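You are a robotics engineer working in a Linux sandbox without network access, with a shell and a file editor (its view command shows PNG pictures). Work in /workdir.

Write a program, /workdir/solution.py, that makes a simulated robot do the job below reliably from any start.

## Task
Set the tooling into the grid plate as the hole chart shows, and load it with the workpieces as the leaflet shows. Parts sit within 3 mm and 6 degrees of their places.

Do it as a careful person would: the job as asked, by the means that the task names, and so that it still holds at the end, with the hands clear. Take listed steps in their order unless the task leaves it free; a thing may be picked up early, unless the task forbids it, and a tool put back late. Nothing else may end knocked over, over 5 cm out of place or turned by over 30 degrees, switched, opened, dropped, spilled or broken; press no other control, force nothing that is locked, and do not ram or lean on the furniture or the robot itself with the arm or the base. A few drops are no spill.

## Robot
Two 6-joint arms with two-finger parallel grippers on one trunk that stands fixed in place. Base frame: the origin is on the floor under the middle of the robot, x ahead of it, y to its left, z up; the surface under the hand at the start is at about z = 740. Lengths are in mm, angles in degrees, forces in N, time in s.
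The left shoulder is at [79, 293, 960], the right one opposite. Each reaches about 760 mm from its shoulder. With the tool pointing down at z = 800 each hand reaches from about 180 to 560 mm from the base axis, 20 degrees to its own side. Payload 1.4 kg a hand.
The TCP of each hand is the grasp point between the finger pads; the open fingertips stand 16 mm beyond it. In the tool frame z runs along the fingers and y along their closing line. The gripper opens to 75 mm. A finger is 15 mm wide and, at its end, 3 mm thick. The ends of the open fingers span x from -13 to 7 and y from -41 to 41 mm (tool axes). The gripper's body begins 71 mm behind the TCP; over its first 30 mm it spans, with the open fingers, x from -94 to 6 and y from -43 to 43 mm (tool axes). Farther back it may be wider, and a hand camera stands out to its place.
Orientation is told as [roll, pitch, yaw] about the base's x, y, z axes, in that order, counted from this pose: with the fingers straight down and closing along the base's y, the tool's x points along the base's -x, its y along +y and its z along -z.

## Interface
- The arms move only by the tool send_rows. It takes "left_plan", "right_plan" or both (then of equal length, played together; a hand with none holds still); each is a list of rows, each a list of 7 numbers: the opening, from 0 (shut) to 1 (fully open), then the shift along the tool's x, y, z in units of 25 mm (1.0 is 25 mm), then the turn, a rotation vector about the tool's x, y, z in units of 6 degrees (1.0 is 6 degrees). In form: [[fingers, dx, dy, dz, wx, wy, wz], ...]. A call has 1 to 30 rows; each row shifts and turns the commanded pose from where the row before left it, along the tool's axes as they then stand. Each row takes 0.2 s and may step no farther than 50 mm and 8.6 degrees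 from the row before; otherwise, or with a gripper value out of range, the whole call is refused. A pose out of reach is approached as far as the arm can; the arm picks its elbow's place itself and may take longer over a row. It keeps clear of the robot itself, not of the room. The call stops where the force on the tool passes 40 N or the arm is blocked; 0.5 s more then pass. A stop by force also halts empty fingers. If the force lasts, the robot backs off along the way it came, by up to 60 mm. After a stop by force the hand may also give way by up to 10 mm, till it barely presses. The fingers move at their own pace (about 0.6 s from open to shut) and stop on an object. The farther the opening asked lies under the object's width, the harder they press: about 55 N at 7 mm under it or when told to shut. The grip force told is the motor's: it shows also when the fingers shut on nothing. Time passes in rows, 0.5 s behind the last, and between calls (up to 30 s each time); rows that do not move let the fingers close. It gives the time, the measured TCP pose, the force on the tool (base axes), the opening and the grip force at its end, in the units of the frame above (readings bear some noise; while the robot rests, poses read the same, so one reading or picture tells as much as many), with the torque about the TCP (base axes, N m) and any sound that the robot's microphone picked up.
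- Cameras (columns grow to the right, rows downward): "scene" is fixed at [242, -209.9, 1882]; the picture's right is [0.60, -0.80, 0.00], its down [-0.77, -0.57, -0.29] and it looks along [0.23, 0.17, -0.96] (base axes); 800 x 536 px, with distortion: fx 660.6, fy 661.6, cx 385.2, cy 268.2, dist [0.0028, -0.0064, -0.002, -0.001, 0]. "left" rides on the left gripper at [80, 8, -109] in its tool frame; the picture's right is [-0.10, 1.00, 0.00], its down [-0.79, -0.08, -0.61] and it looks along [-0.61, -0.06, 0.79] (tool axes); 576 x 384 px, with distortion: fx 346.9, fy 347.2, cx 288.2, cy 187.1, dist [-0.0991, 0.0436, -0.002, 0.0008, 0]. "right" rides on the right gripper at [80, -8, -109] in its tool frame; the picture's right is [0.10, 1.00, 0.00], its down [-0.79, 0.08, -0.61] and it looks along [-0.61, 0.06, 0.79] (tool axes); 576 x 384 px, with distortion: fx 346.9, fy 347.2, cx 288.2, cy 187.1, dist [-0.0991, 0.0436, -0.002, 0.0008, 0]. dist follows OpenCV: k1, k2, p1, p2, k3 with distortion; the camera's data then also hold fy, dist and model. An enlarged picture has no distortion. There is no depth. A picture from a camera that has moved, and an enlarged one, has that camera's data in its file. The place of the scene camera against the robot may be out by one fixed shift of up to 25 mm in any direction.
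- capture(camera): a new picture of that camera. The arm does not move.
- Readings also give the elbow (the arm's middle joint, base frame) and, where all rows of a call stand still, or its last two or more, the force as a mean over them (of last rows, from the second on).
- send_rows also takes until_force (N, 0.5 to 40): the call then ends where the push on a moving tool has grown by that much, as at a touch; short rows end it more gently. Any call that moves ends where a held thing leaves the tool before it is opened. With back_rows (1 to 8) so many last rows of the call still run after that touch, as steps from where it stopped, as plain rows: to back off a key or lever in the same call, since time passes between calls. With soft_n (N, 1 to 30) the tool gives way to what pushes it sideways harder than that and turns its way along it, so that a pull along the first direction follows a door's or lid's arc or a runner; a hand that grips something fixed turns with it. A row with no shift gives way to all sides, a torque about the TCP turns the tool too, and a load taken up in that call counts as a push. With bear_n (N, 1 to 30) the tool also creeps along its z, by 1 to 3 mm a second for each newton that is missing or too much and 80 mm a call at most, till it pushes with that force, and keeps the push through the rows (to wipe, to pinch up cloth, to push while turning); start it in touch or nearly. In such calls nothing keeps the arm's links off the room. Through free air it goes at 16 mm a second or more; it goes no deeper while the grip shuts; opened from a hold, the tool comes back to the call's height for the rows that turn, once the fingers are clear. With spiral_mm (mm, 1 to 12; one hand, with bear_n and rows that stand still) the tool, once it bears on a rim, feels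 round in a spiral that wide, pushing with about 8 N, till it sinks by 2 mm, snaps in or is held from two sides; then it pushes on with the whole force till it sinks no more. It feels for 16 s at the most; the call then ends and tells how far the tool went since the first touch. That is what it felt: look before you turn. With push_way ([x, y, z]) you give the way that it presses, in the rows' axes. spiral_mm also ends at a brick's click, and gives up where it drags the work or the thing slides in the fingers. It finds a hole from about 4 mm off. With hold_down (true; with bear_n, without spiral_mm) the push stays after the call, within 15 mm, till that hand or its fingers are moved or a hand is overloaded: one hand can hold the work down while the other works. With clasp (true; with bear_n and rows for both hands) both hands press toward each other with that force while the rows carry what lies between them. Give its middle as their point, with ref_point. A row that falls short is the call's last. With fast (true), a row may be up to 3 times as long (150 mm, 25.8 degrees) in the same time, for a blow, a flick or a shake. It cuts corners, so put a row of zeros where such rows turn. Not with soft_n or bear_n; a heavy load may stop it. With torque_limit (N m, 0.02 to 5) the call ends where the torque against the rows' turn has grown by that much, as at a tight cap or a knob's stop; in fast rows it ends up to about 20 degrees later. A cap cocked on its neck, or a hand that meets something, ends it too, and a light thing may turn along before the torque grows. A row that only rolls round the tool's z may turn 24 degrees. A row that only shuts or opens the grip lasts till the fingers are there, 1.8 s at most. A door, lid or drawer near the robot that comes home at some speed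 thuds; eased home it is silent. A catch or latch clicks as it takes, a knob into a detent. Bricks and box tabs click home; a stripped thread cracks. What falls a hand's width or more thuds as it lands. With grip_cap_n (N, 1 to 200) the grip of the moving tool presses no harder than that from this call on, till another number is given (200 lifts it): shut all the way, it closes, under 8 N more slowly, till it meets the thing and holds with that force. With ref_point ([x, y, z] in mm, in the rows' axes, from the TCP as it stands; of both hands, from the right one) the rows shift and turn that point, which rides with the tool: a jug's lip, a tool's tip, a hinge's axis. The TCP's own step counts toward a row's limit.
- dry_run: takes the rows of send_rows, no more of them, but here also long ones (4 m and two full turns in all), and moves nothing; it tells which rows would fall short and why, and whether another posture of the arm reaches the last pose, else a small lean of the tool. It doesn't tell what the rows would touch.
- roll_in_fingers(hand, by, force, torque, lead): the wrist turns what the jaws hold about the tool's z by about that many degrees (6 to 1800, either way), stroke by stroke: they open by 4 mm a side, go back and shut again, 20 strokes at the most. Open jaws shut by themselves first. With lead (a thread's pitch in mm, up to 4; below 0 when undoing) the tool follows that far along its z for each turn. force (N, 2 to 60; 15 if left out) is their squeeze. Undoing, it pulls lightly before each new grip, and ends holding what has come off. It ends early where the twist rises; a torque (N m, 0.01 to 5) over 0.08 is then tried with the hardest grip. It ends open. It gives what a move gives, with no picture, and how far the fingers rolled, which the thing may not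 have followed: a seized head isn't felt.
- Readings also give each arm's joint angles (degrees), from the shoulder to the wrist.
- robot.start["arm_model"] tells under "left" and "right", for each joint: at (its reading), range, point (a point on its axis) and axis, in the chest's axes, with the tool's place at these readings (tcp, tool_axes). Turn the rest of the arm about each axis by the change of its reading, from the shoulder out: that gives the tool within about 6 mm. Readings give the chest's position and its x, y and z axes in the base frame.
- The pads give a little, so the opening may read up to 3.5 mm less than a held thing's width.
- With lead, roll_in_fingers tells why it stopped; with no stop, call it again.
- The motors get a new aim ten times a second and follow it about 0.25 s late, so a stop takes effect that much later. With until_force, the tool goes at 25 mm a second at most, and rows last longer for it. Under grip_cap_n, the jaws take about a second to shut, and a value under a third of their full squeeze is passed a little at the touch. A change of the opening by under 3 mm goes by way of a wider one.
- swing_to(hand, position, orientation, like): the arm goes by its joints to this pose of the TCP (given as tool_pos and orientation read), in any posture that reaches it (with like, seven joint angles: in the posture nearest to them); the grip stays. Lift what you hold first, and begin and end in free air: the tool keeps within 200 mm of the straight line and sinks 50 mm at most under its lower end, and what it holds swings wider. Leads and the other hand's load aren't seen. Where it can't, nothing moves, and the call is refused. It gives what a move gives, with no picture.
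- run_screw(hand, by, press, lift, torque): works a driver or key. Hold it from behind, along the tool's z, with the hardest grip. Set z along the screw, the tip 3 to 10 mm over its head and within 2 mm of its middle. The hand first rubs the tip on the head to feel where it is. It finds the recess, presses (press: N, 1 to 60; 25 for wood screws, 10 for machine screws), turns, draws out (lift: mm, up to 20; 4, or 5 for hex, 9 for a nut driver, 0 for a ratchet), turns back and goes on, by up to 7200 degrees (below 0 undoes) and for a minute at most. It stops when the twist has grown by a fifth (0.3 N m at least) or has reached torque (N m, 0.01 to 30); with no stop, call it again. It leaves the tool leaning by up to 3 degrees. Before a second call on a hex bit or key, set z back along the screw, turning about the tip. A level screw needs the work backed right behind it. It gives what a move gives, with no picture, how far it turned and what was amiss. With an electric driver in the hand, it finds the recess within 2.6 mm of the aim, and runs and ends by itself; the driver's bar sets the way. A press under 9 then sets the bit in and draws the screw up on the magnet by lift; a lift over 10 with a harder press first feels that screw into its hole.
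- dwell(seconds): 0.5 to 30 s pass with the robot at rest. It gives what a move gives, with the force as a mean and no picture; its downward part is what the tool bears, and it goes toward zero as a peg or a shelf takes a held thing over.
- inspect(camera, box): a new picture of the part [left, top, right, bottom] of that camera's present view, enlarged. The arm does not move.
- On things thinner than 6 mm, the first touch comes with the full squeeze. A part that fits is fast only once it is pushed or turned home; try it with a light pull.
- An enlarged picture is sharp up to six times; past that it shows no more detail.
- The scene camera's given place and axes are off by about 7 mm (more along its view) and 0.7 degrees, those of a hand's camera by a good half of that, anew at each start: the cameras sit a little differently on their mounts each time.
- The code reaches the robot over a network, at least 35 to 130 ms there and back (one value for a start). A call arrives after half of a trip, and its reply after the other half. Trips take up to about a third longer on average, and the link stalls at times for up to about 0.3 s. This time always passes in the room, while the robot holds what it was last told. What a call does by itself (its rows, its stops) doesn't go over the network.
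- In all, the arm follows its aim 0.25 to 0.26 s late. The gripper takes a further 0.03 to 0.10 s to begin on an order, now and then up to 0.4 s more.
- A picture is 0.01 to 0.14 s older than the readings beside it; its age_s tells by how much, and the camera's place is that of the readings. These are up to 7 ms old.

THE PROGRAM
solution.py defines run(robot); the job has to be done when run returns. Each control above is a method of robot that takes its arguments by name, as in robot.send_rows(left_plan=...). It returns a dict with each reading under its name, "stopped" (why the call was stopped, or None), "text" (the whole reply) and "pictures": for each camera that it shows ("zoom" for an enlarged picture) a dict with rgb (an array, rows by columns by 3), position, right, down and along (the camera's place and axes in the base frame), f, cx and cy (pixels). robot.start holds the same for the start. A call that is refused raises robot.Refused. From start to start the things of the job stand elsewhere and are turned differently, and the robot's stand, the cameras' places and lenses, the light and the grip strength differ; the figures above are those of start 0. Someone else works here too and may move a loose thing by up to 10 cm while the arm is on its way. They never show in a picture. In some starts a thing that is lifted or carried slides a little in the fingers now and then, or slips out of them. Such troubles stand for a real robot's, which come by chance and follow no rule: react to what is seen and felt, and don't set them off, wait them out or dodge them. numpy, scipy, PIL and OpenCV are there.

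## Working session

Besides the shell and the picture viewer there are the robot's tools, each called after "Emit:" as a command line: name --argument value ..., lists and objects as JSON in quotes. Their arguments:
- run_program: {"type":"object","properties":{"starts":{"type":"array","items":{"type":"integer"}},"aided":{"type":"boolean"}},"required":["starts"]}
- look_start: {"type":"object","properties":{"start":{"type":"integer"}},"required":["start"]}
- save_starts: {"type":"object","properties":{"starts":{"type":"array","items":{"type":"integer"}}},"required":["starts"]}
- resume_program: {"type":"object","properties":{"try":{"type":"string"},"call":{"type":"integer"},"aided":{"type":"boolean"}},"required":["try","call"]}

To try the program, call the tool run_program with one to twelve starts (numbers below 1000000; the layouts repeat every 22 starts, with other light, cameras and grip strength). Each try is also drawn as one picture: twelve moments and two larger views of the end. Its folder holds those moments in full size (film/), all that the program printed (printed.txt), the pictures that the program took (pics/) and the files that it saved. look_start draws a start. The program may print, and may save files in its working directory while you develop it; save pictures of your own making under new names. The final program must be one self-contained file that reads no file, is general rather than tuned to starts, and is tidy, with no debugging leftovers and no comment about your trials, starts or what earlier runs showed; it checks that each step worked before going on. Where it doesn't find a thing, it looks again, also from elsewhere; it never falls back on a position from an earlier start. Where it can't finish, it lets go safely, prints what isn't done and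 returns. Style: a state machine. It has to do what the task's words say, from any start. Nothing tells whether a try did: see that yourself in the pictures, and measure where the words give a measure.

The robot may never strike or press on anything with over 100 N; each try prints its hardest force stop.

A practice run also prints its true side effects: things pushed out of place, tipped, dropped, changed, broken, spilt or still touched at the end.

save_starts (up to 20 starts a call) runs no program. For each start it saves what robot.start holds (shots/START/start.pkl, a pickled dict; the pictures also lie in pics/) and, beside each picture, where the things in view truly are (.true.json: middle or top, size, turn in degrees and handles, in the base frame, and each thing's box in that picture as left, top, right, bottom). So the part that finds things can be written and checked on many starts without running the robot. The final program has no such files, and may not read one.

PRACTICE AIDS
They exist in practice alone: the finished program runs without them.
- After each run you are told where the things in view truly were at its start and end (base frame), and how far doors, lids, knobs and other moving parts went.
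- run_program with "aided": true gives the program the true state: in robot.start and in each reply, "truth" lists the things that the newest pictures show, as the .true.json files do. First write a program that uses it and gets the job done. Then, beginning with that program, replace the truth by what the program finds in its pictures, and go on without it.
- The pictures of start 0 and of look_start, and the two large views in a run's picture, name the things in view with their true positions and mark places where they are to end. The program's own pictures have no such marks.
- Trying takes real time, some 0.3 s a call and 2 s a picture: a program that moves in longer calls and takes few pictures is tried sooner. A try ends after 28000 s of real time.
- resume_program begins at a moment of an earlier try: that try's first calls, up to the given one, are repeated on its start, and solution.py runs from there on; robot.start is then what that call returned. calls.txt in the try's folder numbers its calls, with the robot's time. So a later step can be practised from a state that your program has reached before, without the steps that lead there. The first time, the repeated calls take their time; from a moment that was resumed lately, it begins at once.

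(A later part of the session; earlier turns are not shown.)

```bash
cd /workdir && cat src/f_space.py src/g_plan.py src/j_job.py
```

```text
from d_fit import *  # dev
from e_arm import *  # dev
# ------------------------------------------------------------------- free space


def hand_balls():
    """Balls that fill a hand, as rows of x, y, z, radius and the finger's side (or 0)."""
    balls, levels = [], [-54, -30, -11, 16]
    for z in (14.6, 11, 7, 2, -4, -11, -19, -28, -38, -50):
        radius, back = np.interp(z, levels, [12.5, 7.5, 3.8, 1.4]), np.interp(z, levels, [-94, -48, -29.5, -5])
        count = 1 + int(np.ceil((6.8 - back - 2 * radius) / (5 + radius)))
        balls += [[x, side * radius, z, radius, side] for side in (-1, 1)
                  for x in np.linspace(back + 1.2 * radius, 6.8 - radius, count)]
    balls += [[x, y, -77, 15, 0] for x in (-82, -57, -31, -6) for y in (-30, 0, 30)]
    balls += [[-44, 0, z, 32, 0] for z in (-105, -140, -172)]
    balls += [[x, 0, -122, 9, 0] for x in (5, 25, 45, 65)]
    balls = np.array(balls + [[-85, 0, -95, 16, 0], [87, -8, -118, 19, 0], [87, 8, -118, 19, 0]], float)
    balls[:, 3] += 0.03 * norm(balls[:, :3] - 14 * EZ)
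    return balls


HAND_BALLS = hand_balls()


def placed_balls(T, points, radius):
    points = apply(T, points)
    return np.concatenate([points, np.broadcast_to(radius, points.shape[:-1])[..., None]], -1)


def hand_at(tool, opening):
    return placed_balls(tool, HAND_BALLS[:, :3] + HAND_BALLS[:, 4:] * opening / 2 * EY, HAND_BALLS[:, 3])


def links_at(arm, q):
    """Balls around the arm's links, from the wrist to the shoulder."""
    _, p, axes = chain(q + arm.model.zeros)
    shoulder, elbow, wrist, hand = (p[..., k, :] for k in range(1, 5))
    points = [hand + 62 * axes[..., 4, :], wrist + 35 * axes[..., 4, :], *np.linspace(wrist, elbow, 6),
              *np.linspace(elbow, shoulder, 6)[1:-1]]
    return placed_balls(arm.model.base, np.stack(points, -2), np.repeat([46, 55], [4, 8]))


def gaps_to(bodies, balls, cap):
    """Each ball's distance, up to cap, from the table and from the (shape, pose) bodies."""
    flat = np.ascontiguousarray(balls.reshape(-1, 4).T, np.float32)
    low, high = flat[:3] - flat[3], flat[:2] + flat[3]
    gaps = np.minimum(low[2], cap)
    for shape, T in bodies:
        corners = apply(T, shape.corners)
        first, last = (corners.min(0) - cap).tolist(), (corners.max(0) + cap).tolist()
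        near = np.flatnonzero((low[2] < last[2]) & (low[0] < last[0]) & (low[1] < last[1])
                              & (high[0] > first[0]) & (high[1] > first[1]))
        if len(near):
            local = (flat[:3, near].T - T[:3, 3]) @ T[:3, :3]
            gaps[near] = np.minimum(gaps[near], shape.distances(local).min(1) - flat[3, near])
    return gaps.reshape(balls.shape[:-1])


def gap_between(balls, others):
    """The least distance between two sets of balls."""
    a, b = balls[..., :3], np.swapaxes(others[..., :3], -1, -2)
    squares = (a * a).sum(-1, keepdims=True) - 2 * a @ b + (b * b).sum(-2, keepdims=True)
    return (np.sqrt(abs(squares)) - balls[..., 3:] - others[..., None, :, 3]).min((-1, -2))


def clearance(arm, q, opening, bodies, cap=25.0, load=None, other=None):
    """The room around an arm in postures q; load is a held (shape, pose in the hand)."""
    tool, links = arm.model.tool(q), links_at(arm, q)
    hand = hand_at(tool, opening)
    balls = [hand, links]
    if load is not None:
        points = load[0].edges[::len(load[0].edges) // 60, :3]
        balls.append(placed_balls(tool @ load[1], points, 1.0))
    balls = np.concatenate(balls, -2)
    room = gaps_to(bodies, balls, cap).min(-1)
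    room = np.where(gap_between(hand[..., -3:, :], links) > 0, room, -1.0)
    if other is not None:
        obstacle = np.vstack([hand_at(other.tool, other.opening)[::-2], links_at(other, other.q)])
        room = np.minimum(room, gap_between(balls, obstacle) - 12)
    return room


def route(arm, goal, groups, load=None):
    """Waypoints that take the arm to the posture goal clear of each group of bodies, or None."""
    start = arm.commanded
    ends = arm.model.tool(np.array([start, goal]))

    def room(q):
        return np.array([clearance(arm, q, arm.opening, bodies, load=load, other=arm.rig.other(arm))
                         for bodies in groups])

    def shortfall(a, b):
        line = np.linspace(a, b, int(3 + (abs(b - a) * [2, 2, 2, 1, 1, 1]).max() / 3))
        marks = HAND_BALLS[[0, -1], :3]
        gone = norm(apply(arm.model.tool(line), marks)[:, None] - apply(ends, marks)).min(-1)
        return (np.minimum((at_ends[:, None] + 0.12 * gone).min(-1), 20) - room(line)).max()

    def vias(q, T):
        above = arm.model.angles(shifted(T, np.outer([45, 100], EZ)))
        lifted = q - np.outer([0, 7, 16, 30], [0, 1, 0, 0, 0, 0])
        folded = [[q[0], *arm.parked[1:4], *q[4:] * share] for share in (1, 0)]
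        options = np.vstack([lifted, above, folded, [q[0], 0, -10, -40, 0, 0]])
        return [via for via in options if (via == q).all() or joint_room(via) > -1]

    def length(*postures):
        return sum((abs(b - a) * [1.5, 1.5, 1.2, 1, 1, 0.8]).max() for a, b in itertools.pairwise(postures))

    at_ends = np.minimum(room(np.array([start, goal])), 10) - 1.5
    first = [(via, shortfall(start, via)) for via in vias(start, ends[0])]
    last = [(via, shortfall(via, goal)) for via in vias(goal, ends[1])]
    for tolerance in (0, 7):
        pairs = [(a, b) for a, short_a in first for b, short_b in last if max(short_a, short_b) <= tolerance]
        for a, b in sorted(pairs, key=lambda pair: length(start, *pair, goal)):
            if shortfall(a, b) <= tolerance:
                return [q for before, q in itertools.pairwise([start, a, b, goal]) if (q != before).any()] or [goal]
    return None
from f_space import *  # dev
# ------------------------------------------------------------ grasps and plans

# Where on the pads (tool frame) a part may be pinched, and what that costs.
PINCHES = [((-1, 0, 9), 0.0), ((-2.5, 0, 12.5), 0.8), ((3, 0, 12.5), 0.8)]
EDGE_PINCHES = PINCHES + [((1, 0, 14.8), 2.0), ((5.4, 0, 14.8), 2.5), ((-3.3, 0, 14.8), 2.5)]
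ROUND = rz(np.arange(0, 360, 15))
HALF_TURNS = rz(np.array([0, 180]))
UPRIGHT, LYING = np.eye(3), ry(90)
HOVER = 32.0


def both_ways_up(symmetries):
    return np.concatenate([symmetries, rx(180) @ symmetries])


class Kind:
    """A kind of part: its shape, its symmetries, how it can rest and how it can be held.

    Holds are (place, closing axis, width, cost); they and the ends of the pins are given
    in the coordinates that the shape was given in.  A part is set down in one of its rests
    and may also be found in one of its leans.
    """

    def __init__(self, name, shape, symmetries, holds, rests, leans, pins=(), pinches=PINCHES):
        self.name, self.shape, self.symmetries, self.round = name, shape, symmetries, len(symmetries) > 4
        self.rests, self.leans, self.pins = rests, [*rests, *leans], np.reshape(pins, (-1, 3)) - shape.middle
        grasps = []
        for (place, axis, width, cost), (pinch, extra) in itertools.product(holds, pinches):
            tools = (pose(turn_onto(EY, axis) @ ry(np.arange(0, 360, 6)), place - shape.middle)
                     @ pose(p=-np.array(pinch)))
            balls = hand_at(tools, width + 10)
            free = (shape.distances(balls[..., :3]).min(-1) > balls[..., 3]).all(-1)
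            grasps += [(tool, width, cost + extra) for tool in tools[free]]
        self.grasps, self.widths, self.costs = map(np.array, zip(*grasps))

    def held_as(self, in_hand, width):
        """This kind with no other grasp than the given one."""
        kind = copy.copy(self)
        kind.grasps, kind.widths, kind.costs = inverse(in_hand)[None], np.array([width]), np.zeros(1)
        return kind

    def squared(self, T):
        """The same pose with a round part spun about its axis until its y is level."""
        axis = T[:3, 2]
        if not self.round or abs(axis[2]) > 0.995:
            return T
        y = unit(np.cross(EZ, axis))
        return pose(np.column_stack([np.cross(y, axis), y, axis]), T[:3, 3])

    def nearest_twin(self, T, like):
        """Of the poses that look the same as T, the one turned least from like."""
        twins = T[:3, :3] @ self.symmetries
        R = twins[np.argmax(np.sum(twins * like[:3, :3], (1, 2)))]
        return pose(turn_onto(like[:3, 2], R[:, 2]) @ like[:3, :3] if self.round else R, T[:3, 3])


KINDS = {kind.name: kind for kind in [
    Kind("vee block", VEE, HALF_TURNS,
         [((0, 0, 20.5), EY, 20, 0), ((0, 0, 25), EX, 66, 1.5), ((0, 0, 31), EX, 66, 2)]
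         + [((side * x, 0, z), EY, 20, cost) for side in (-1, 1) for x, z, cost in ((20, 25, 0.4), (26, 30, 2))],
         [UPRIGHT, rx(90)], rx([45, 180]), [(-25, 0, 0), (25, 0, 0)]),
    Kind("stud", STUD, ROUND,
         [((0, 0, 18.5), EY, 13, 0), ((0, 0, 22), EY, 13, 0.2), ((0, 0, 13), EY, 13, 2), ((0, 0, 16.5), EZ, 33, 3)],
         [UPRIGHT, LYING], ry([45]), [(0, 0, 0)]),
    Kind("mandrel", MANDREL, ROUND, [((0, 0, 17), EY, 30, 0), ((0, 0, 29.5), EY, 20, 0.5)],
         [UPRIGHT, ry(42)], ry([80, 115, 180]), [(0, 0, 0)]),
    Kind("knob nest", NEST, HALF_TURNS, [((0, y, 19), EX, 38, abs(y) / 40) for y in (0, -22, 22, -44, 44)],
         [UPRIGHT, LYING, ry(32)], ry([180]), [(0, -37.5, 0), (0, 37.5, 0)]),
    Kind("shaft", SHAFT, both_ways_up(ROUND),
         [((0, 0, 0), EY, 24, 0), ((0, 0, 15), EY, 24, 0.5), ((0, 0, 34), EY, 16, 2), ((0, 0, 50), EY, 16, 3)],
         [LYING], ry([80])),
    Kind("nameplate", NAMEPLATE, both_ways_up(HALF_TURNS),
         [((0, y, 1.5), ry(slant) @ EX, 40, y / 30 + abs(slant) / 5) for y in (0, 14, 36)
          for slant in (0, -6, 6, -12, 12)], [UPRIGHT], [rx(12), ry(25)], pinches=EDGE_PINCHES),
    *[Kind(f"{colour} ring", shape, both_ways_up(ROUND), [((0, 0, 7), EY, 36, 0), ((0, 0, 11), EY, 36, 0.2)],
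           [UPRIGHT], ry([30, 60, 90])) for colour, shape in RINGS.items()],
    *[Kind(f"{colour} knob", shape, ROUND,
           [((0, 0, 10), EY, 24, 0), ((0, 0, 15.5), EY, 24, 0.2), ((0, 0, 10), EZ, 20, 0.5)],
           [UPRIGHT, LYING], ry([40, 140, 180])) for colour, shape in KNOBS.items()]]}


def upward(tool):
    """The steepest way up that keeps to the plane of the fingers."""
    closing = tool[..., :3, 1]
    return unit(EZ - closing * closing[..., 2:])


class Station:
    """A pose of a part, with the cost for each arm of holding it there in each grasp.

    The costs are first reckoned from reach alone; check adds the surroundings.  A seat
    guides its part, and a loose part may be gripped askew: the jaws turn it as they close.
    """

    def __init__(self, kind, T, arms, cost=0.0, seat=False, askew=False, leeway=0.0):
        self.kind, self.T, self.arms, self.cost = kind, kind.squared(T), arms, cost
        self.seat, self.leeway, self.checked = seat, leeway, False
        twins, choices = self.T @ pose(kind.symmetries), []
        for twist in np.column_stack(grid(range(-30, 31, 15), 0, range(-30, 31, 15))):
            if norm(twist) <= 35 * askew:
                grasps = kind.grasps @ pose(turn(twist), 12 * EZ) @ pose(p=-12 * EZ)
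                vertical = np.einsum("si,gij->sgj", twins[:, 2, :3], grasps[:, :3, :3])
                twin, grasp = np.nonzero((vertical[..., 2] < -0.35) & (abs(vertical[..., 1]) < 0.75))
                tools = twins[twin] @ grasps[grasp]
                keep = apply(tools, HAND_BALLS[-1, :3])[:, 2] > HAND_BALLS[-1, 3]
                tools, grasp = tools[keep], grasp[keep]
                options = np.array([self.reach_cost(arm, tools) + kind.costs[grasp] + norm(twist) / 6 for arm in arms])
                opening = np.minimum(kind.widths[grasp] + 11 + 0.4 * norm(twist), FULL_OPENING)
                keep = np.isfinite(options).any(0)
                choices.append((tools[keep], grasp[keep], opening[keep], options.T[keep]))
        self.tools, self.grasp, self.openings, options = map(np.concatenate, zip(*choices))
        self.options = options.T.copy()
        self.sum_up()

    @staticmethod
    def reach_cost(arm, tools):
        q, above = (arm.model.angles(shifted(tools, lift * EZ)) for lift in (0, HOVER))
        room = np.minimum(joint_room(q), joint_room(above) + 2)
        cost = (np.maximum(-15 - q[:, 2], 0) / 20) ** 2 + (np.maximum(-46 - q[:, 2], 0) / 4) ** 2
        cost += np.maximum(8 - room, 0) / 8 + norm(q[:, 4:] / [90, 200]) ** 2
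        return np.where(room > 2, cost + 8 * tools[:, 2, 1] ** 2 + 1 + tools[:, 2, 2], np.inf)

    def sum_up(self):
        self.costs = np.full((len(self.arms), len(self.kind.grasps)), np.inf)
        for costs, options in zip(self.costs, self.options):
            np.minimum.at(costs, self.grasp, options)

    def check(self, bodies):
        for arm, options in zip(self.arms, self.options):
            possible = np.flatnonzero(np.isfinite(options))
            for chosen in np.split(possible, range(0, len(possible), 2000))[1:]:
                tools, opening = shifted(self.tools[chosen], 2 * self.seat * EZ), self.openings[chosen, None, None]
                shut = hand_at(tools, self.kind.widths[self.grasp[chosen], None, None])[:, :60]
                room = np.minimum(clearance(arm, arm.model.angles(tools), opening, bodies, 4),
                                  gaps_to(bodies, shut, 4).min(-1))
                around = gaps_to([(self.kind.shape, self.T)], hand_at(tools, opening)[:, :60], 4).min(-1)
                options[chosen] += np.where(np.minimum(room, around - 1.5) > -self.leeway, (4 - room) ** 2 / 8, np.inf)
        self.checked = True
        self.sum_up()

    def choice(self, arm, grasp):
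        """The best tool pose for a grasp, and how far the fingers open around it."""
        best = np.argmin(np.where(self.grasp == grasp, self.options[self.arms.index(arm)], np.inf))
        return self.tools[best], self.openings[best]


def cheapest_legs(stations, bodies, most=4):
    """The cheapest way to carry a part from the first station to the last, and its cost.

    Each leg is (arm, grasp, from station, to station).
    """
    while True:
        costs = np.array([station.costs.ravel() for station in stations])
        stay = np.array([station.cost for station in stations])
        reached, ways = np.where(np.arange(len(stations)) == 0, 0, np.inf), [[]] * len(stations)
        for _ in range(most):
            picking = reached[:, None] + costs
            total = picking.min(0) + costs + stay[:, None]
            holds = total.argmin(1)
            better = total.min(1) < reached
            ways = [ways[source] + [(hold, source, k)] if better[k] else ways[k]
                    for k, (hold, source) in enumerate(zip(holds, picking.argmin(0)[holds]))]
            reached = np.minimum(reached, total.min(1))
        unchecked = {k for _, *ends in ways[-1] for k in ends if not stations[k].checked}
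        for k in unchecked:
            stations[k].check(bodies)
        if not unchecked:
            count = len(stations[0].kind.grasps)
            return reached[-1], [(stations[0].arms[hold // count], hold % count, stations[a], stations[b])
                                 for hold, a, b in ways[-1]]
from i_find import *  # dev
# ---------------------------------------------------------------------- the job


def resting(shape, R, point):
    return pose(R, point - (shape.corners @ R[2]).min() * EZ)


class Place:
    """Where a part belongs: at a height over the plate, midway between holes of the chart, and on what."""

    def __init__(self, name, holes, height=-PIN, base=None, R=UPRIGHT, aside=0):
        self.name, self.kind, self.base, self.part, self.tries = f"{name} at {holes}", KINDS[name], base, None, 0
        middle = np.mean([HOLES[9 * (int(row) - 1) + "ABCDEFGHJ".index(column)] for column, row in holes.split("-")], 0)
        self.T = resting(self.kind.shape, R, middle + [0, aside, height])

    def holds(self, T):
        error = difference(self.kind.nearest_twin(T, self.T), self.T)
        return norm(error[:3]) < 2.8 and norm(error[3:]) < 5.5

    def shown_by(self, cell, part, views):
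        fit = Fit(self.kind.shape, self.T, spread_of(1.5, 1.5, 1.5, 2, 2, 2), views, cell.things(part))
        REC.say("  shown", self.name, "%.2f" % fit.support, difference(fit.T, self.T))  # dev
        REC.note(tag="shown", k=part.kind.name, T=fit.T, views=len(views))  # dev
        return fit.support > SURE - 0.05 and self.holds(fit.T)

    def fill(self, part):
        self.part, part.T = part, self.T


def leaflet():
    """The steps in their order; the places of one step may be filled in any order."""
    return [[Place("vee block", holes) for holes in ("A5-A7", "D5-D7")],
            [Place("stud", hole) for hole in ("A3", "D3", "A2", "D2")],
            [Place("mandrel", hole) for hole in ("J6", "F5")],
            [Place("knob nest", "F2-J2")],
            [Place("shaft", "A6-D6", 11.3, "vee block", rx(90))],
            [Place("nameplate", "A2-D3", 16, "stud")],
            [Place("black ring", "J6", 12, "mandrel"), Place("brass ring", "F5", 12, "mandrel")],
            [Place(f"{colour} knob", "F2-J2", 7, "knob nest", aside=y) for colour, y in zip(KNOBS, (35, 0, -35))]]


def free_spots(cell, part):
    """Spots on the mat, far apart and with room around them, where a part may be set down."""
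    points = cell.table_points(20)
    edges = np.vstack([apply(T, shape.edges[:, :3]) for shape, T in cell.things(part)])
    room = cKDTree(edges[:, :2]).query(points[:, :2])[0] * (cell.ground(points) == 0)
    reach = np.array([norm(points[:, :2] - arm.model.base[:2, 3]) for arm in cell.arms])
    ahead = apply(inverse(cell.trunk), points)[:, 0]
    inland = np.minimum(points - cell.mat.min(0), cell.mat.max(0) - points)[:, :2].min(1)
    worth = np.minimum(room - part.kind.shape.radius, 45) - reach.max(0) / 25
    usable = (room > part.kind.shape.radius + 12) & (ahead > 250) & (inland > 70) & (reach.min(0) < 600)
    spots = []
    for point in points[usable][np.argsort(-worth[usable])]:
        if all(norm(point - spot) > 90 for spot in spots):
            spots.append(point)
    return spots[:14]


def stations_on_mat(cell, part, kind, arms, rests):
    for spot, rest in itertools.product(free_spots(cell, part), rests):
        upright = rest is UPRIGHT
        span = 1 if upright and kind.round else 180 if upright or kind.name == "shaft" else 360
        for R in rz(np.arange(0, span, 22.5)) @ rest:
            yield Station(kind, resting(kind.shape, R, spot), arms, 7 if upright and len(kind.pins) else 4)


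def stations_in_plate(cell, part):
    kind = part.kind
    others = [other.body for other in cell.parts if other is not part]
    if len(kind.pins) == 1:
        for hole in HOLES[(HOLES[:, 0] % 75 == 0) & (HOLES[:, 1] % 50 == 0)]:
            if gaps_to(others, np.append(hole + 10 * EZ, 0)[None], 30)[0] > kind.shape.half[0] + 10:
                yield Station(kind, resting(kind.shape, UPRIGHT, hole - PIN * EZ), cell.arms, 4, seat=True)


def plan(cell, part, goal, effort):
    """Cost and legs for bringing a part to its goal; with more effort by detours, then also gripped askew."""
    stations = [Station(part.kind, part.T, cell.arms, askew=effort > 1, leeway=3 * (effort > 2)),
                Station(part.kind, goal, cell.arms, seat=True)]
    if effort:
        stations[1:1] = [*stations_on_mat(cell, part, part.kind, cell.arms, part.kind.rests),
                         *stations_in_plate(cell, part)]
    return cheapest_legs(stations, cell.obstacles(part))


def destination(cell, arm, part, held, wanted):
    """The station for a part that is held in a given way: the wanted one, or else one on the mat."""
    as_it_is = (arm.tool @ inverse(held.grasps[0]))[:3, :3]
    for stations in ([Station(held, wanted.T, [arm], seat=wanted.seat, leeway=2)] if wanted else [],
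                     *(stations_on_mat(cell, part, held, [arm], rests) for rests in (held.rests, [as_it_is]))):
        for station in sorted(stations, key=lambda station: station.cost + station.costs.min()):
            station.check(cell.obstacles(part))
            if np.isfinite(station.costs.min()):
                return station
    raise Stopped("there is nowhere to put the part")
```

```bash
cd /workdir && cat src/h_cell.py src/i_find.py
```

```text
from g_plan import *  # dev
# ---------------------------------------------------- the table and looking at it

CLUTTER = Shape([("black", slab(3000, 3000, 0, 55))], spacing=500)
TRUNK = Shape([("black", slab(160, 160, 0, 700))], spacing=100)


def standing(shape, x=0.0, y=0.0, yaw=0.0):
    """A body whose own coordinates have their origin on the table at x, y."""
    return shape, pose(rz(yaw), [x, y, 0]) @ pose(p=shape.middle)


class Part:
    """A part of the job, where it was last seen."""

    def __init__(self, kind, T, support):
        self.kind, self.T, self.support, self.failures = kind, T, support, 0

    @property
    def body(self):
        return self.kind.shape, self.T


class Cell:
    """What is known of the table, and the arms' travel and looks over it."""

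    def __init__(self, robot):
        self.rig, self.random = Rig(robot), np.random.default_rng(0)
        self.arms = list(self.rig.arms.values())
        self.fixtures, self.parts, self.greys, self.tints = {}, [], {}, {}
        self.mat = slab(880, 1360, 0, 0)

    @property
    def trunk(self):
        left, right = (arm.model.base[:3, 3] * [1, 1, 0] for arm in self.arms)
        return pose(rz(heading(left - right) - 90), (left + right) / 2) @ pose(p=-self.arms[0].origin * EX)

    def things(self, without=None):
        return list(self.fixtures.values()) + [part.body for part in self.parts if part is not without]

    def ground(self, points):
        """Height of the table, the plate or a tray under each point."""
        heights = np.zeros(points.shape[:-1])
        for shape, T in list(self.fixtures.values())[:3]:
            over = (abs(apply(inverse(T), points)[..., :2]) < shape.half[:2]).all(-1)
            heights = np.where(over, shape.pieces[0][:, 2].max() + T[2, 3], heights)
        return heights

    def robot_bodies(self):
        return [(shape, self.trunk @ T) for shape, T in (standing(PLATFORM, 40), standing(TRUNK))]

    def obstacles(self, without=None):
        return self.things(without) + self.robot_bodies()

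    def go(self, arm, q, without=None, load=None, wary=False):
        """Travel to a posture; a wary arm keeps above anything that might lie about unseen."""
        waypoints = route(arm, q, [self.obstacles(without)] + wary * [[standing(CLUTTER)]], load)
        if waypoints is None:
            raise Stopped("there is no free way")
        arm.move(*waypoints, speed=25.0 if load else 40.0)

    def park(self, arm):
        if abs(arm.commanded - arm.parked).max() > 3:
            self.go(arm, arm.parked, wary=True)

    def take_post(self, arm, q):
        """Bring a hand's camera to rest in a posture; tells whether it got there."""
        self.park(self.rig.other(arm))
        arm.grip = FULL_OPENING
        try:
            self.go(arm, q, wary=True)
        except Stopped as stop:
            REC.say("post", stop, q)  # dev
            arm.anchor()
            return False
        return True

    def posts(self, arm, tools, margin):
        """Of the tool poses, the postures that are within reach and clear, and their indices."""
        q = arm.model.angles(tools)
        chosen = np.flatnonzero((joint_room(q) > 2) & (q[:, 2] > -50) & (abs(q[:, 0]) < 75))
        room = clearance(arm, q[chosen], FULL_OPENING, self.obstacles() + [standing(CLUTTER)], margin)
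        return q[chosen[room >= margin]], chosen[room >= margin]

    def views_for_plate(self):
        """Pictures that may show the plate: from the scene camera first, then from the hands."""
        for half, y in itertools.product((200, 140), (0, 150, -150, 280, -280)):
            yield self.rig.look("scene", slab(1.5 * half, 2 * half, 0, PLATE_TOP, at=(550, y)))
        for y, x in itertools.product((120, -120, 300, -300), range(440, 700, 40)):
            arm, target = self.arms[y < 0], np.array([x, y, PLATE_TOP])
            tools = looking_at(arm, target, heading(target - arm.model.base[:3, 3]), np.arange(65, 35, -5), 480)
            postures = self.posts(arm, tools[tools[:, 0, 3] < 440], 40)[0]
            if len(postures) and self.take_post(arm, postures[0]):
                yield self.rig.look(arm.side)

    def find_plate(self):
        """Move the frame of reference onto the plate."""
        for view in self.views_for_plate():
            given = view.T
            if locate_by_lattice(view, trusted=False):
                middle, yaw = view.project(PLATE_TOP * EZ), heading((given @ inverse(view.T))[:3, 0])
                view.T = given
                self.rig.move_frame(inverse(pose(rz(yaw), view.at_height(middle, PLATE_TOP) * [1, 1, 0])))
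                self.fixtures = {"plate": standing(PLATE), "tool tray": standing(TOOL_TRAY, 0, 272),
                                 "work tray": standing(WORK_TRAY, 0, -272),
                                 "chart": standing(CARD, 115, 230), "leaflet": standing(CARD, 115, -230)}
                return True
        return False

    def calibrate(self, arm, wanted=12):
        """Look at the plate from postures that differ as much as possible."""
        azimuth, elevation, distance, lift, roll = grid(range(-110, 111, 10), range(35, 76, 10),
                                                        (200, 260, 320, 400, 480), (5, 14), (-30, 0, 30))
        visited, greys = [], []
        while len(arm.model.samples) < wanted and len(visited) < 2 * wanted:
            known = len(arm.model.samples)
            tools = looking_at(arm, PLATE_TOP * EZ, azimuth, elevation, distance, lift, roll)
            if known < 2:
                tools = tools[(distance >= 320) & (lift > 10) & (roll == 0)]
            q = self.posts(arm, tools, 45 if known < 4 else 25)[0]
            novelty = (norm((q[:, None] - visited) * [1.5, 1, 1, 1, 1, 0.7]).min(1) if visited
                       else -norm(q[:, 4:]))
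            visited.append(q[np.argmax(novelty)])
            if self.take_post(arm, visited[-1]):
                view = self.rig.look(arm.side, HOLES, 50 if known < 4 else 20)
                measured = locate_by_lattice(view, trusted=known >= 4)
                if measured:
                    arm.model.learn(arm.q + arm.slack, *measured)
                    greys.append(plate_colour(view))
                    self.greys[arm.side] = np.median(greys, 0)
        REC.say("calibrated", len(arm.model.samples), len(visited))  # dev
        return len(arm.model.samples) >= wanted * 2 // 3

    def table_points(self, step):
        """Points of the table where a part could lie within reach."""
        low, high = self.mat.min(0), self.mat.max(0)
        x, y = grid(np.arange(low[0], 210, step), np.arange(low[1], high[1], step))
        points = np.column_stack([x, y, 0 * x])
        reach = np.min([norm(points[:, :2] - arm.model.base[:2, 3]) for arm in self.arms], 0)
        return points[(apply(inverse(self.trunk), points)[:, 0] > 190) & (reach < 760)]

    def survey(self, points):
        """Pictures that show each of the points from several sides."""
        options = []
        for arm in self.arms:
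            bearing, reach, height, skew, elevation = grid(range(-70, 71, 14), (170, 260, 350, 440),
                                                           (290, 400), (-45, 0, 45), (55, 68, 81))
            bearing += self.random.uniform(-7, 7)
            eyes = (arm.model.base[:3, 3] * [1, 1, 0] + rz(bearing)[..., 0] * reach[:, None]
                    + height[:, None] * EZ)
            tools = looking_at(arm, eyes, bearing + skew, elevation, 0, 16)
            options += [(arm, q) for q in self.posts(arm, tools, 30)[0]]
        cameras = np.array([arm.model.tool(q) @ arm.model.mount for arm, q in options])
        local, sight = apply(inverse(cameras), points), cameras[:, None, :3, 3] - points
        flat = local[..., :2] / np.maximum(local[..., 2:], 1)
        worth = (abs(flat[..., 0]) < 0.78) & (abs(flat[..., 1] + 0.31) < 0.19) & (unit(sight)[..., 2] > 0.66)
        worth = worth * np.minimum(420 / norm(sight), 1) ** 2
        worth /= worth.max(0) + 1e-9
        need, chosen = np.ones(len(points)), []
        while len(chosen) < 40 and (worth @ need).max() > 0.005 * len(points):
            best = np.argmax(worth @ need)
            chosen.append(options[best])
            need = np.maximum(need * (1 - 0.5 * worth[best]) - 0.1 * worth[best], 0)
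            worth *= np.where(worth[best] > 0, np.minimum(angle_between(sight, sight[best]) / 25, 1), 1)
        views = []
        for arm, q in sorted(chosen, key=lambda option: (option[0].sign, option[0].sign * option[1][0])):
            if self.take_post(arm, q):
                views += [self.rig.inspect(arm.side, box) for box in ([0, 0, 0.52, 0.52], [0.48, 0, 1, 0.52])]
        return views

    def vantages(self, arm, points, distances, count, without=None):
        """Visit postures from which an arm sees the points from different sides."""
        target, things = points.mean(0), self.things(without)
        skew, elevation, distance, roll = grid(range(-90, 91, 15), range(32, 83, 10), distances, (-30, 0, 30))
        azimuth = heading(target - arm.model.base[:3, 3]) + skew + self.random.uniform(-7, 7)
        tools = looking_at(arm, target, azimuth, elevation, distance, roll=roll)
        q, chosen = self.posts(arm, tools, 20)
        eyes = apply(tools[chosen], arm.model.mount[:3, 3])
        worth = np.array([1.01 - hidden_by(things, points, eye).mean() for eye in eyes]) ** 2 / distance[chosen]
        worth /= 1 + ((elevation[chosen] - 47) / 50) ** 2 + norm((q - arm.commanded) / 300) ** 2
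        for _ in range(min(count + 2, len(q))):
            best = worth.argmax()
            worth *= np.minimum(angle_between(eyes - target, eyes[best] - target) / 50, 1)
            if count and self.take_post(arm, q[best]):
                count -= 1
                yield q[best]

    def close_views(self, arm, part):
        """Enlarged pictures of a part from two sides."""
        points = apply(part.T, part.kind.shape.skin[::4, :3])
        return [self.register(self.rig.look(arm.side, points, 16))
                for _ in self.vantages(arm, points, (170, 220, 290, 380), 2, part)]

    def nearest_arm(self, point):
        return min(self.arms, key=lambda arm: norm(point - arm.model.base[:3, 3]))

    def register(self, view):
        """Correct the pose of a view by the plate's holes, if it shows enough of them."""
        shape, T = self.fixtures["plate"]
        if view.contains(view.project(HOLES)).sum() > 4:
            view.doubt = 0.02
            fit = Fit(shape, T, spread_of(1, 1, 1, 0.1, 0.1, 0.1), [view], self.things()[1:], (4, 2, 1))
            view.T, view.doubt = (T @ inverse(fit.T) @ view.T, 0.3) if fit.support > SURE else (view.T, 1.0)
        return view
from h_cell import *  # dev
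# ---------------------------------------------------------------- finding things

# A tint is (log red/green, log blue/green), counted from the plate's grey.
TINTS = {"red": (1.1, -0.1), "orange": (0.52, -0.92), "brass": (0.12, -0.72), "blue": (-0.5, 0.6),
         "green": (-0.88, -0.54)}
COLOURS = [*TINTS, "black", "steel"]
BLACK, STEEL, BARE, GREY, HIDDEN = range(len(TINTS), len(TINTS) + 5)


def cover(view, size, pieces, scale=0.5, origin=(0, 0), grow=0):
    """A mask of where convex pieces show in a scaled picture that begins at origin."""
    mask = np.zeros(size, np.uint8)
    for points in pieces:
        pixels = (view.project(points[view.depth(points) > 15]) - origin) * scale
        if len(pixels) > 2:
            cv2.fillConvexPoly(mask, cv2.convexHull(pixels.round().astype(np.int32)), 1)
    return widened(mask, grow)


def widened(mask, pixels):
    disc = cv2.getStructuringElement(cv2.MORPH_ELLIPSE, (2 * abs(pixels) + 1,) * 2)
    return (cv2.dilate if pixels > 0 else cv2.erode)(mask.astype(np.uint8), disc) > 0


def opened(mask, pixels):
    return widened(widened(mask, -pixels), pixels)


def pieces_of(*bodies):
    return [apply(T, points) for shape, T in bodies for points in shape.pieces]


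def pick(image, pixels, outside):
    """The image's values at the nearest pixels."""
    x, y = np.moveaxis(pixels.round().astype(int), -1, 0)
    inside = (x >= 0) & (y >= 0) & (x < image.shape[1]) & (y < image.shape[0])
    return np.where(inside, image[y * inside, x * inside], outside)


class Finder:
    """Sorts the pixels of some views by colour and explains them with shapes."""

    def __init__(self, cell, views):
        self.cell, self.views, self.labels = cell, views, {}
        self.trace = []  # dev

    def tint_and_light(self, view, colours=None):
        colours = cv2.pyrDown(view.rgb) if colours is None else colours
        colours = (colours.astype(np.float32) + 3) / (self.cell.greys[view.camera] + 3)
        return np.log(colours[..., ::2] / colours[..., 1:2]), colours.max(-1)

    def tints_at(self, points):
        """The tint of each point in each view; not a number where the view doesn't show it."""
        tints = []
        for view in self.views:
            pixels = view.project(points)
            tint = self.tint_and_light(view, view.sample(pixels, 2))[0]
            hand = cover(view, view.size[::-1] // 2, pieces_of(*view.own_hand), grow=6)
            tints.append(np.where(pick(hand, pixels / 2, True)[..., None], np.nan, tint).astype(np.float16))
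        return np.array(tints)

    def find_fixtures(self):
        """Learn the tints and the extent of the mat, and where the trays and cards stand."""
        cell, step = self.cell, 5
        x, y = np.meshgrid(np.arange(-460, 300, step), np.arange(-760, 760, step))
        points = np.stack([x, y, 0 * x], -1)
        tints = self.tints_at(points)
        cell.tints = {name: np.nanmedian(tints[:, area].reshape(-1, 2).astype(float), 0) for name, area in (
            ("mat", (abs(x + 190) < 60) & (abs(y) < 500)), ("tray", (abs(x) < 60) & (abs(abs(y) - 272) < 70)))}
        seen = np.isfinite(tints[..., 0]).sum(0) + 1e-3
        mat = sum(norm(tint - cell.tints["mat"]) < 0.06 for tint in tints) / seen
        beyond = np.append(y[(mat > 0.7).sum(1) < 8, 0], [-760, 760])
        front = x[0, np.argmax((mat > 0.7).sum(0) > 30)]
        cell.mat = np.column_stack(grid(np.linspace(front + 15, 300, 30), np.linspace(
            beyond[beyond < 0].max() + 20, beyond[beyond > 0].min() - 20, 60), 0))
        white = sum(norm(tint - cell.tints["tray"]) < 0.1 for tint in tints) / seen - mat
        for name, (shape, T) in list(cell.fixtures.items())[1:]:
            foot = shape.edges[shape.edges[:, 2] + shape.middle[2] < 0.5, :3] + shape.middle
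            inward = EX if shape is CARD else -unit(foot)
            dx, dy, yaw = grid(*((range(-30, 130, 4), range(-80, 81, 8), range(-16, 17)) if shape is CARD
                                 else (range(-48, 49, 4), range(-48, 49, 4), range(-10, 11, 2))))
            poses = pose(rz(yaw), apply(T, -shape.middle) + np.column_stack([dx, dy, 0 * dx]))
            score = sum(np.sign(depth) * pick(white, (apply(poses, (foot + depth * inward)[::2]) - points[0, 0])[..., :2] / step,
                                              0).sum(1) for depth in (-14, -5, 5, 14))
            T = poses[np.argmax(score)] @ pose(p=shape.middle)
            fit = Fit(shape, T, spread_of(8, 8, 0.01, 0.01, 0.01, 2), self.views, reaches=(12, 6, 3))
            cell.fixtures[name] = shape, fit.T

    def label(self, view):
        """What each pixel of the halved picture shows."""
        cell, (tint, light) = self.cell, self.tint_and_light(view)

        def shows(pieces, grow=0):
            return cover(view, light.shape, pieces, grow=grow)

        plate, tool_tray, work_tray, *others = pieces_of(*cell.fixtures.values())
        top = shows([piece[piece[:, 2] > 10] for piece in (tool_tray, work_tray)], -2)
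        field = shows([slab(165, 215, PLATE_TOP, PLATE_TOP)]) & ~shows(HOLES[:, None] + circle(5.5, 0, count=8), 1)
        on_plate, mat = shows([plate], 2), ~shows([plate, tool_tray, work_tray], 2)
        shine = np.minimum(light / np.where(mat, 0.72, 1.05), 1.1).astype(np.float32)
        light = light / cv2.morphologyEx(shine, cv2.MORPH_CLOSE, np.ones((int(45 * view.f / view.eye[2]) | 1,) * 2))
        off_mat = norm(tint - cell.tints["mat"]) > np.maximum(0.6 * norm(tint), 0.09)
        off_tray = cv2.blur(tint - cell.tints["tray"], (3, 3)) @ unit(-cell.tints["tray"]) > 0.04
        off_plate = opened(abs(light - cv2.medianBlur((light * 100).astype(np.uint8), 31) / 100) > 0.15, 2)
        black = (light < 0.24) | (light < 0.54) & np.where(top, off_tray, off_mat)
        black = np.where(on_plate, opened(black, int(2.4 * view.f / view.eye[2] + 1)), opened(black, 1))
        steel = mat & off_mat | top & off_tray | field & off_plate
        labels = np.select([black, steel, mat | top | field], [BLACK, STEEL, BARE], GREY)
        gaps = norm(tint[..., None, :] - np.array([*TINTS.values(), 1.6 * cell.tints["mat"], (0.05, -0.1)], np.float32))
        labels = np.where((gaps.argmin(-1) < len(TINTS)) & (light > 0.2), gaps.argmin(-1), labels)
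        foreign = shows(others + pieces_of(*view.own_hand), 2) | mat & ~shows([cell.mat])
        foreign |= shows([apply(T, shape.edges[:, :3]) for shape, T in cell.robot_bodies()], 4)
        self.labels[view] = np.where(foreign & (labels >= BLACK) | shows(others[2:]), HIDDEN, labels).astype(np.uint8)

    def explain(self, body):
        for view, labels in self.labels.items():
            labels[cover(view, labels.shape, pieces_of(body), grow=2)] = HIDDEN

    def warm_points(self, points, colours):
        """For each colour, the points where most of the views show it."""
        seen = np.array([pick(labels, view.project(points) / 2, np.uint8(HIDDEN))
                         for view, labels in self.labels.items()])
        voters = {colour: (seen < (GREY if colour == STEEL else HIDDEN)).sum(0) for colour in colours}
        return [points[2 * (seen == colour).sum(0) > np.maximum(voters[colour], 2)] for colour in colours]

    def best_views(self, point, most=6):
        """The views that show the point best, from different sides."""
        views, around = list(self.labels), point + np.vstack([circle(8, 0, count=8), circle(30, 0, count=8)])
        sights = np.array([view.eye - point for view in views])
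        worth = np.array([(pick(self.labels[view], view.project(around) / 2, HIDDEN) != HIDDEN).mean() ** 2 * view.f
                          for view in views]) / norm(sights)
        chosen = []
        while len(chosen) < most and worth.max() > 0.05:
            chosen.append(views[worth.argmax()])
            worth *= np.minimum(angle_between(sights, sights[worth.argmax()]) / 30, 1)
        return chosen

    def guesses(self, kind, votes, point):
        """For each way that a kind may lean, the pose near point that gets most votes, with these."""
        reach = kind.shape.radius + 4
        patches = [Patch(view, image, point, reach, 20) for view, image in votes.items()]
        steps = np.linspace(-0.8, 0.8, 27) * reach
        places = np.column_stack(grid(point[0] + steps, point[1] + steps, np.arange(1, 52, 2.5)))
        spots = [patch.spots(places) for patch in patches]
        ground = self.cell.ground(places)
        for lean in kind.leans:
            bottom = places[:, 2] + (kind.shape.corners @ lean[2]).min()
            afloat = np.where(bottom > -3, 0.5 * bottom + 4 * np.minimum(abs(bottom), abs(bottom - ground)), np.inf)
            span = 1 if kind.round and abs(lean[2, 2]) > 0.999 else 360
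            options = []
            for R in rz(np.arange(0, span, 12 if kind.shape.radius > 35 else 30)) @ lean:
                score = np.mean([patch.scores(kind.shape, R)[spot] for patch, spot in zip(patches, spots)], 0) - afloat
                options.append((score.max(), kind, pose(R, places[score.argmax()])))
            yield max(options, key=lambda option: option[0])

    def match(self, kinds, colour, point, views):
        """The kind and the fit that best explain a colour around a point, and their votes."""
        worth = np.full(HIDDEN + 1, -0.2, np.float32)
        worth[[STEEL, BARE, GREY, HIDDEN, colour]] = (0, -0.18, -0.03, 0, 1) if colour == STEEL else (0.2, -1, -0.7, 0, 1)
        votes = {view: worth[self.labels[view]] for view in views}
        for view, image in votes.items():
            before = point + unit((view.eye - point) * [1, 1, 0]) * 25
            if self.cell.ground(before) > self.cell.ground(point):
                screen = min(pieces_of(*self.cell.fixtures.values())[:3], key=lambda piece: norm(piece.mean(0) - before))
                image[cover(view, image.shape, [screen]) & (image < 0)] = 0
        guesses = [guess for kind in kinds for guess in self.guesses(kind, votes, point)]
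        patches = [Patch(view, image, point, 60, 50) for view, image in votes.items()]
        top, results = max(score for score, _, _ in guesses), []
        for attempt in range(6):
            for score, kind, T in guesses:
                if score > top - 0.3 * abs(top) - 60:
                    T = shifted(T, self.cell.random.normal(0, 3.5 * min(attempt, 1), 3))
                    fit = Fit(kind.shape, T, spread_of(4, 4, 4, 8, 8, 8), views, self.cell.things(),
                              (9, 5, 2.5, 1.2)[1 - attempt % 2:])
                    results.append((kind, fit, np.mean([patch.score(kind.shape, fit.T) for patch in patches])))
            if max(fit.support for _, fit, _ in results) > SURE + 0.05:
                break
        top = max(score for _, _, score in results)
        self.last = results  # dev
        return max(results, key=lambda result: result[1].support + 0.4 * result[2] / (abs(top) + 150))

    def find(self, kinds, points):
        """Parts of the given kinds above the given points of the table, the surest first."""
        for view in self.views:
            self.label(view)
        for part in self.cell.parts:
            self.explain(part.body)
        found, colours = [], sorted({COLOURS.index(kind.shape.colour) for kind in kinds})
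        space = np.vstack([points + z * EZ for z in range(7, 50, 9)])
        for colour, warm in zip(colours, self.warm_points(space, colours)):
            alike = [kind for kind in kinds if kind.shape.colour == COLOURS[colour]]
            for _ in range(2 + 2 * len(alike)):
                warm = self.warm_points(warm, [colour])[0]
                near = max(cKDTree(warm).query_ball_point(warm, 16), key=len, default=[])
                if not alike or len(near) < (5 if colour == STEEL else 30):
                    break
                point = warm[near].mean(0)
                warm = warm[norm(warm - point) > 9]
                views = self.best_views(point)
                if len(views) < 2:
                    continue
                kind, fit, score = self.match(list(dict.fromkeys(alike)), colour, point, views)
                self.trace.append((point, len(near), score, kind, fit, self.last))  # dev
                if fit.support > 0.3 and score > (20 if colour == STEEL else 150):
                    found.append(Part(kind, fit.T, fit.support))
                    self.explain((kind.shape, fit.T))
                    if fit.support > SURE:
                        alike.remove(kind)
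        return sorted(found, key=lambda part: -part.support)


class Patch:
    """A view's votes in a square around a point, scaled so that reach mm are half pixels."""

    def __init__(self, view, votes, point, reach, half):
        self.view, self.point, self.half, self.area = view, point, half, (reach / half) ** 2
        self.scale, self.middle = view.depth(point) / view.f * half / reach, view.project(point)
        warp = np.column_stack([2 * self.scale * np.eye(2), 2 * half - self.middle * self.scale])
        self.votes = cv2.warpAffine(votes, warp, (4 * half + 1,) * 2) * self.area

    def mask(self, shape, T, half):
        return cover(self.view, (2 * half + 1,) * 2, pieces_of((shape, T)), self.scale,
                     self.middle - half / self.scale)

    def score(self, shape, T):
        return self.votes[self.mask(shape, T, 2 * self.half)].sum()

    def scores(self, shape, R):
        """The score of a turned shape for each of its shifts across the patch."""
        mask = self.mask(shape, pose(R, self.point), self.half)
        return cv2.matchTemplate(self.votes.astype(np.float32), mask.astype(np.float32), cv2.TM_CCORR).ravel()

    def spots(self, places):
        """Which of these scores belong to the given places."""
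        shifts = ((self.view.project(places) - self.middle) * self.scale).round().astype(int)
        return (np.clip(shifts, -self.half, self.half) + self.half) @ [1, 2 * self.half + 1]
```

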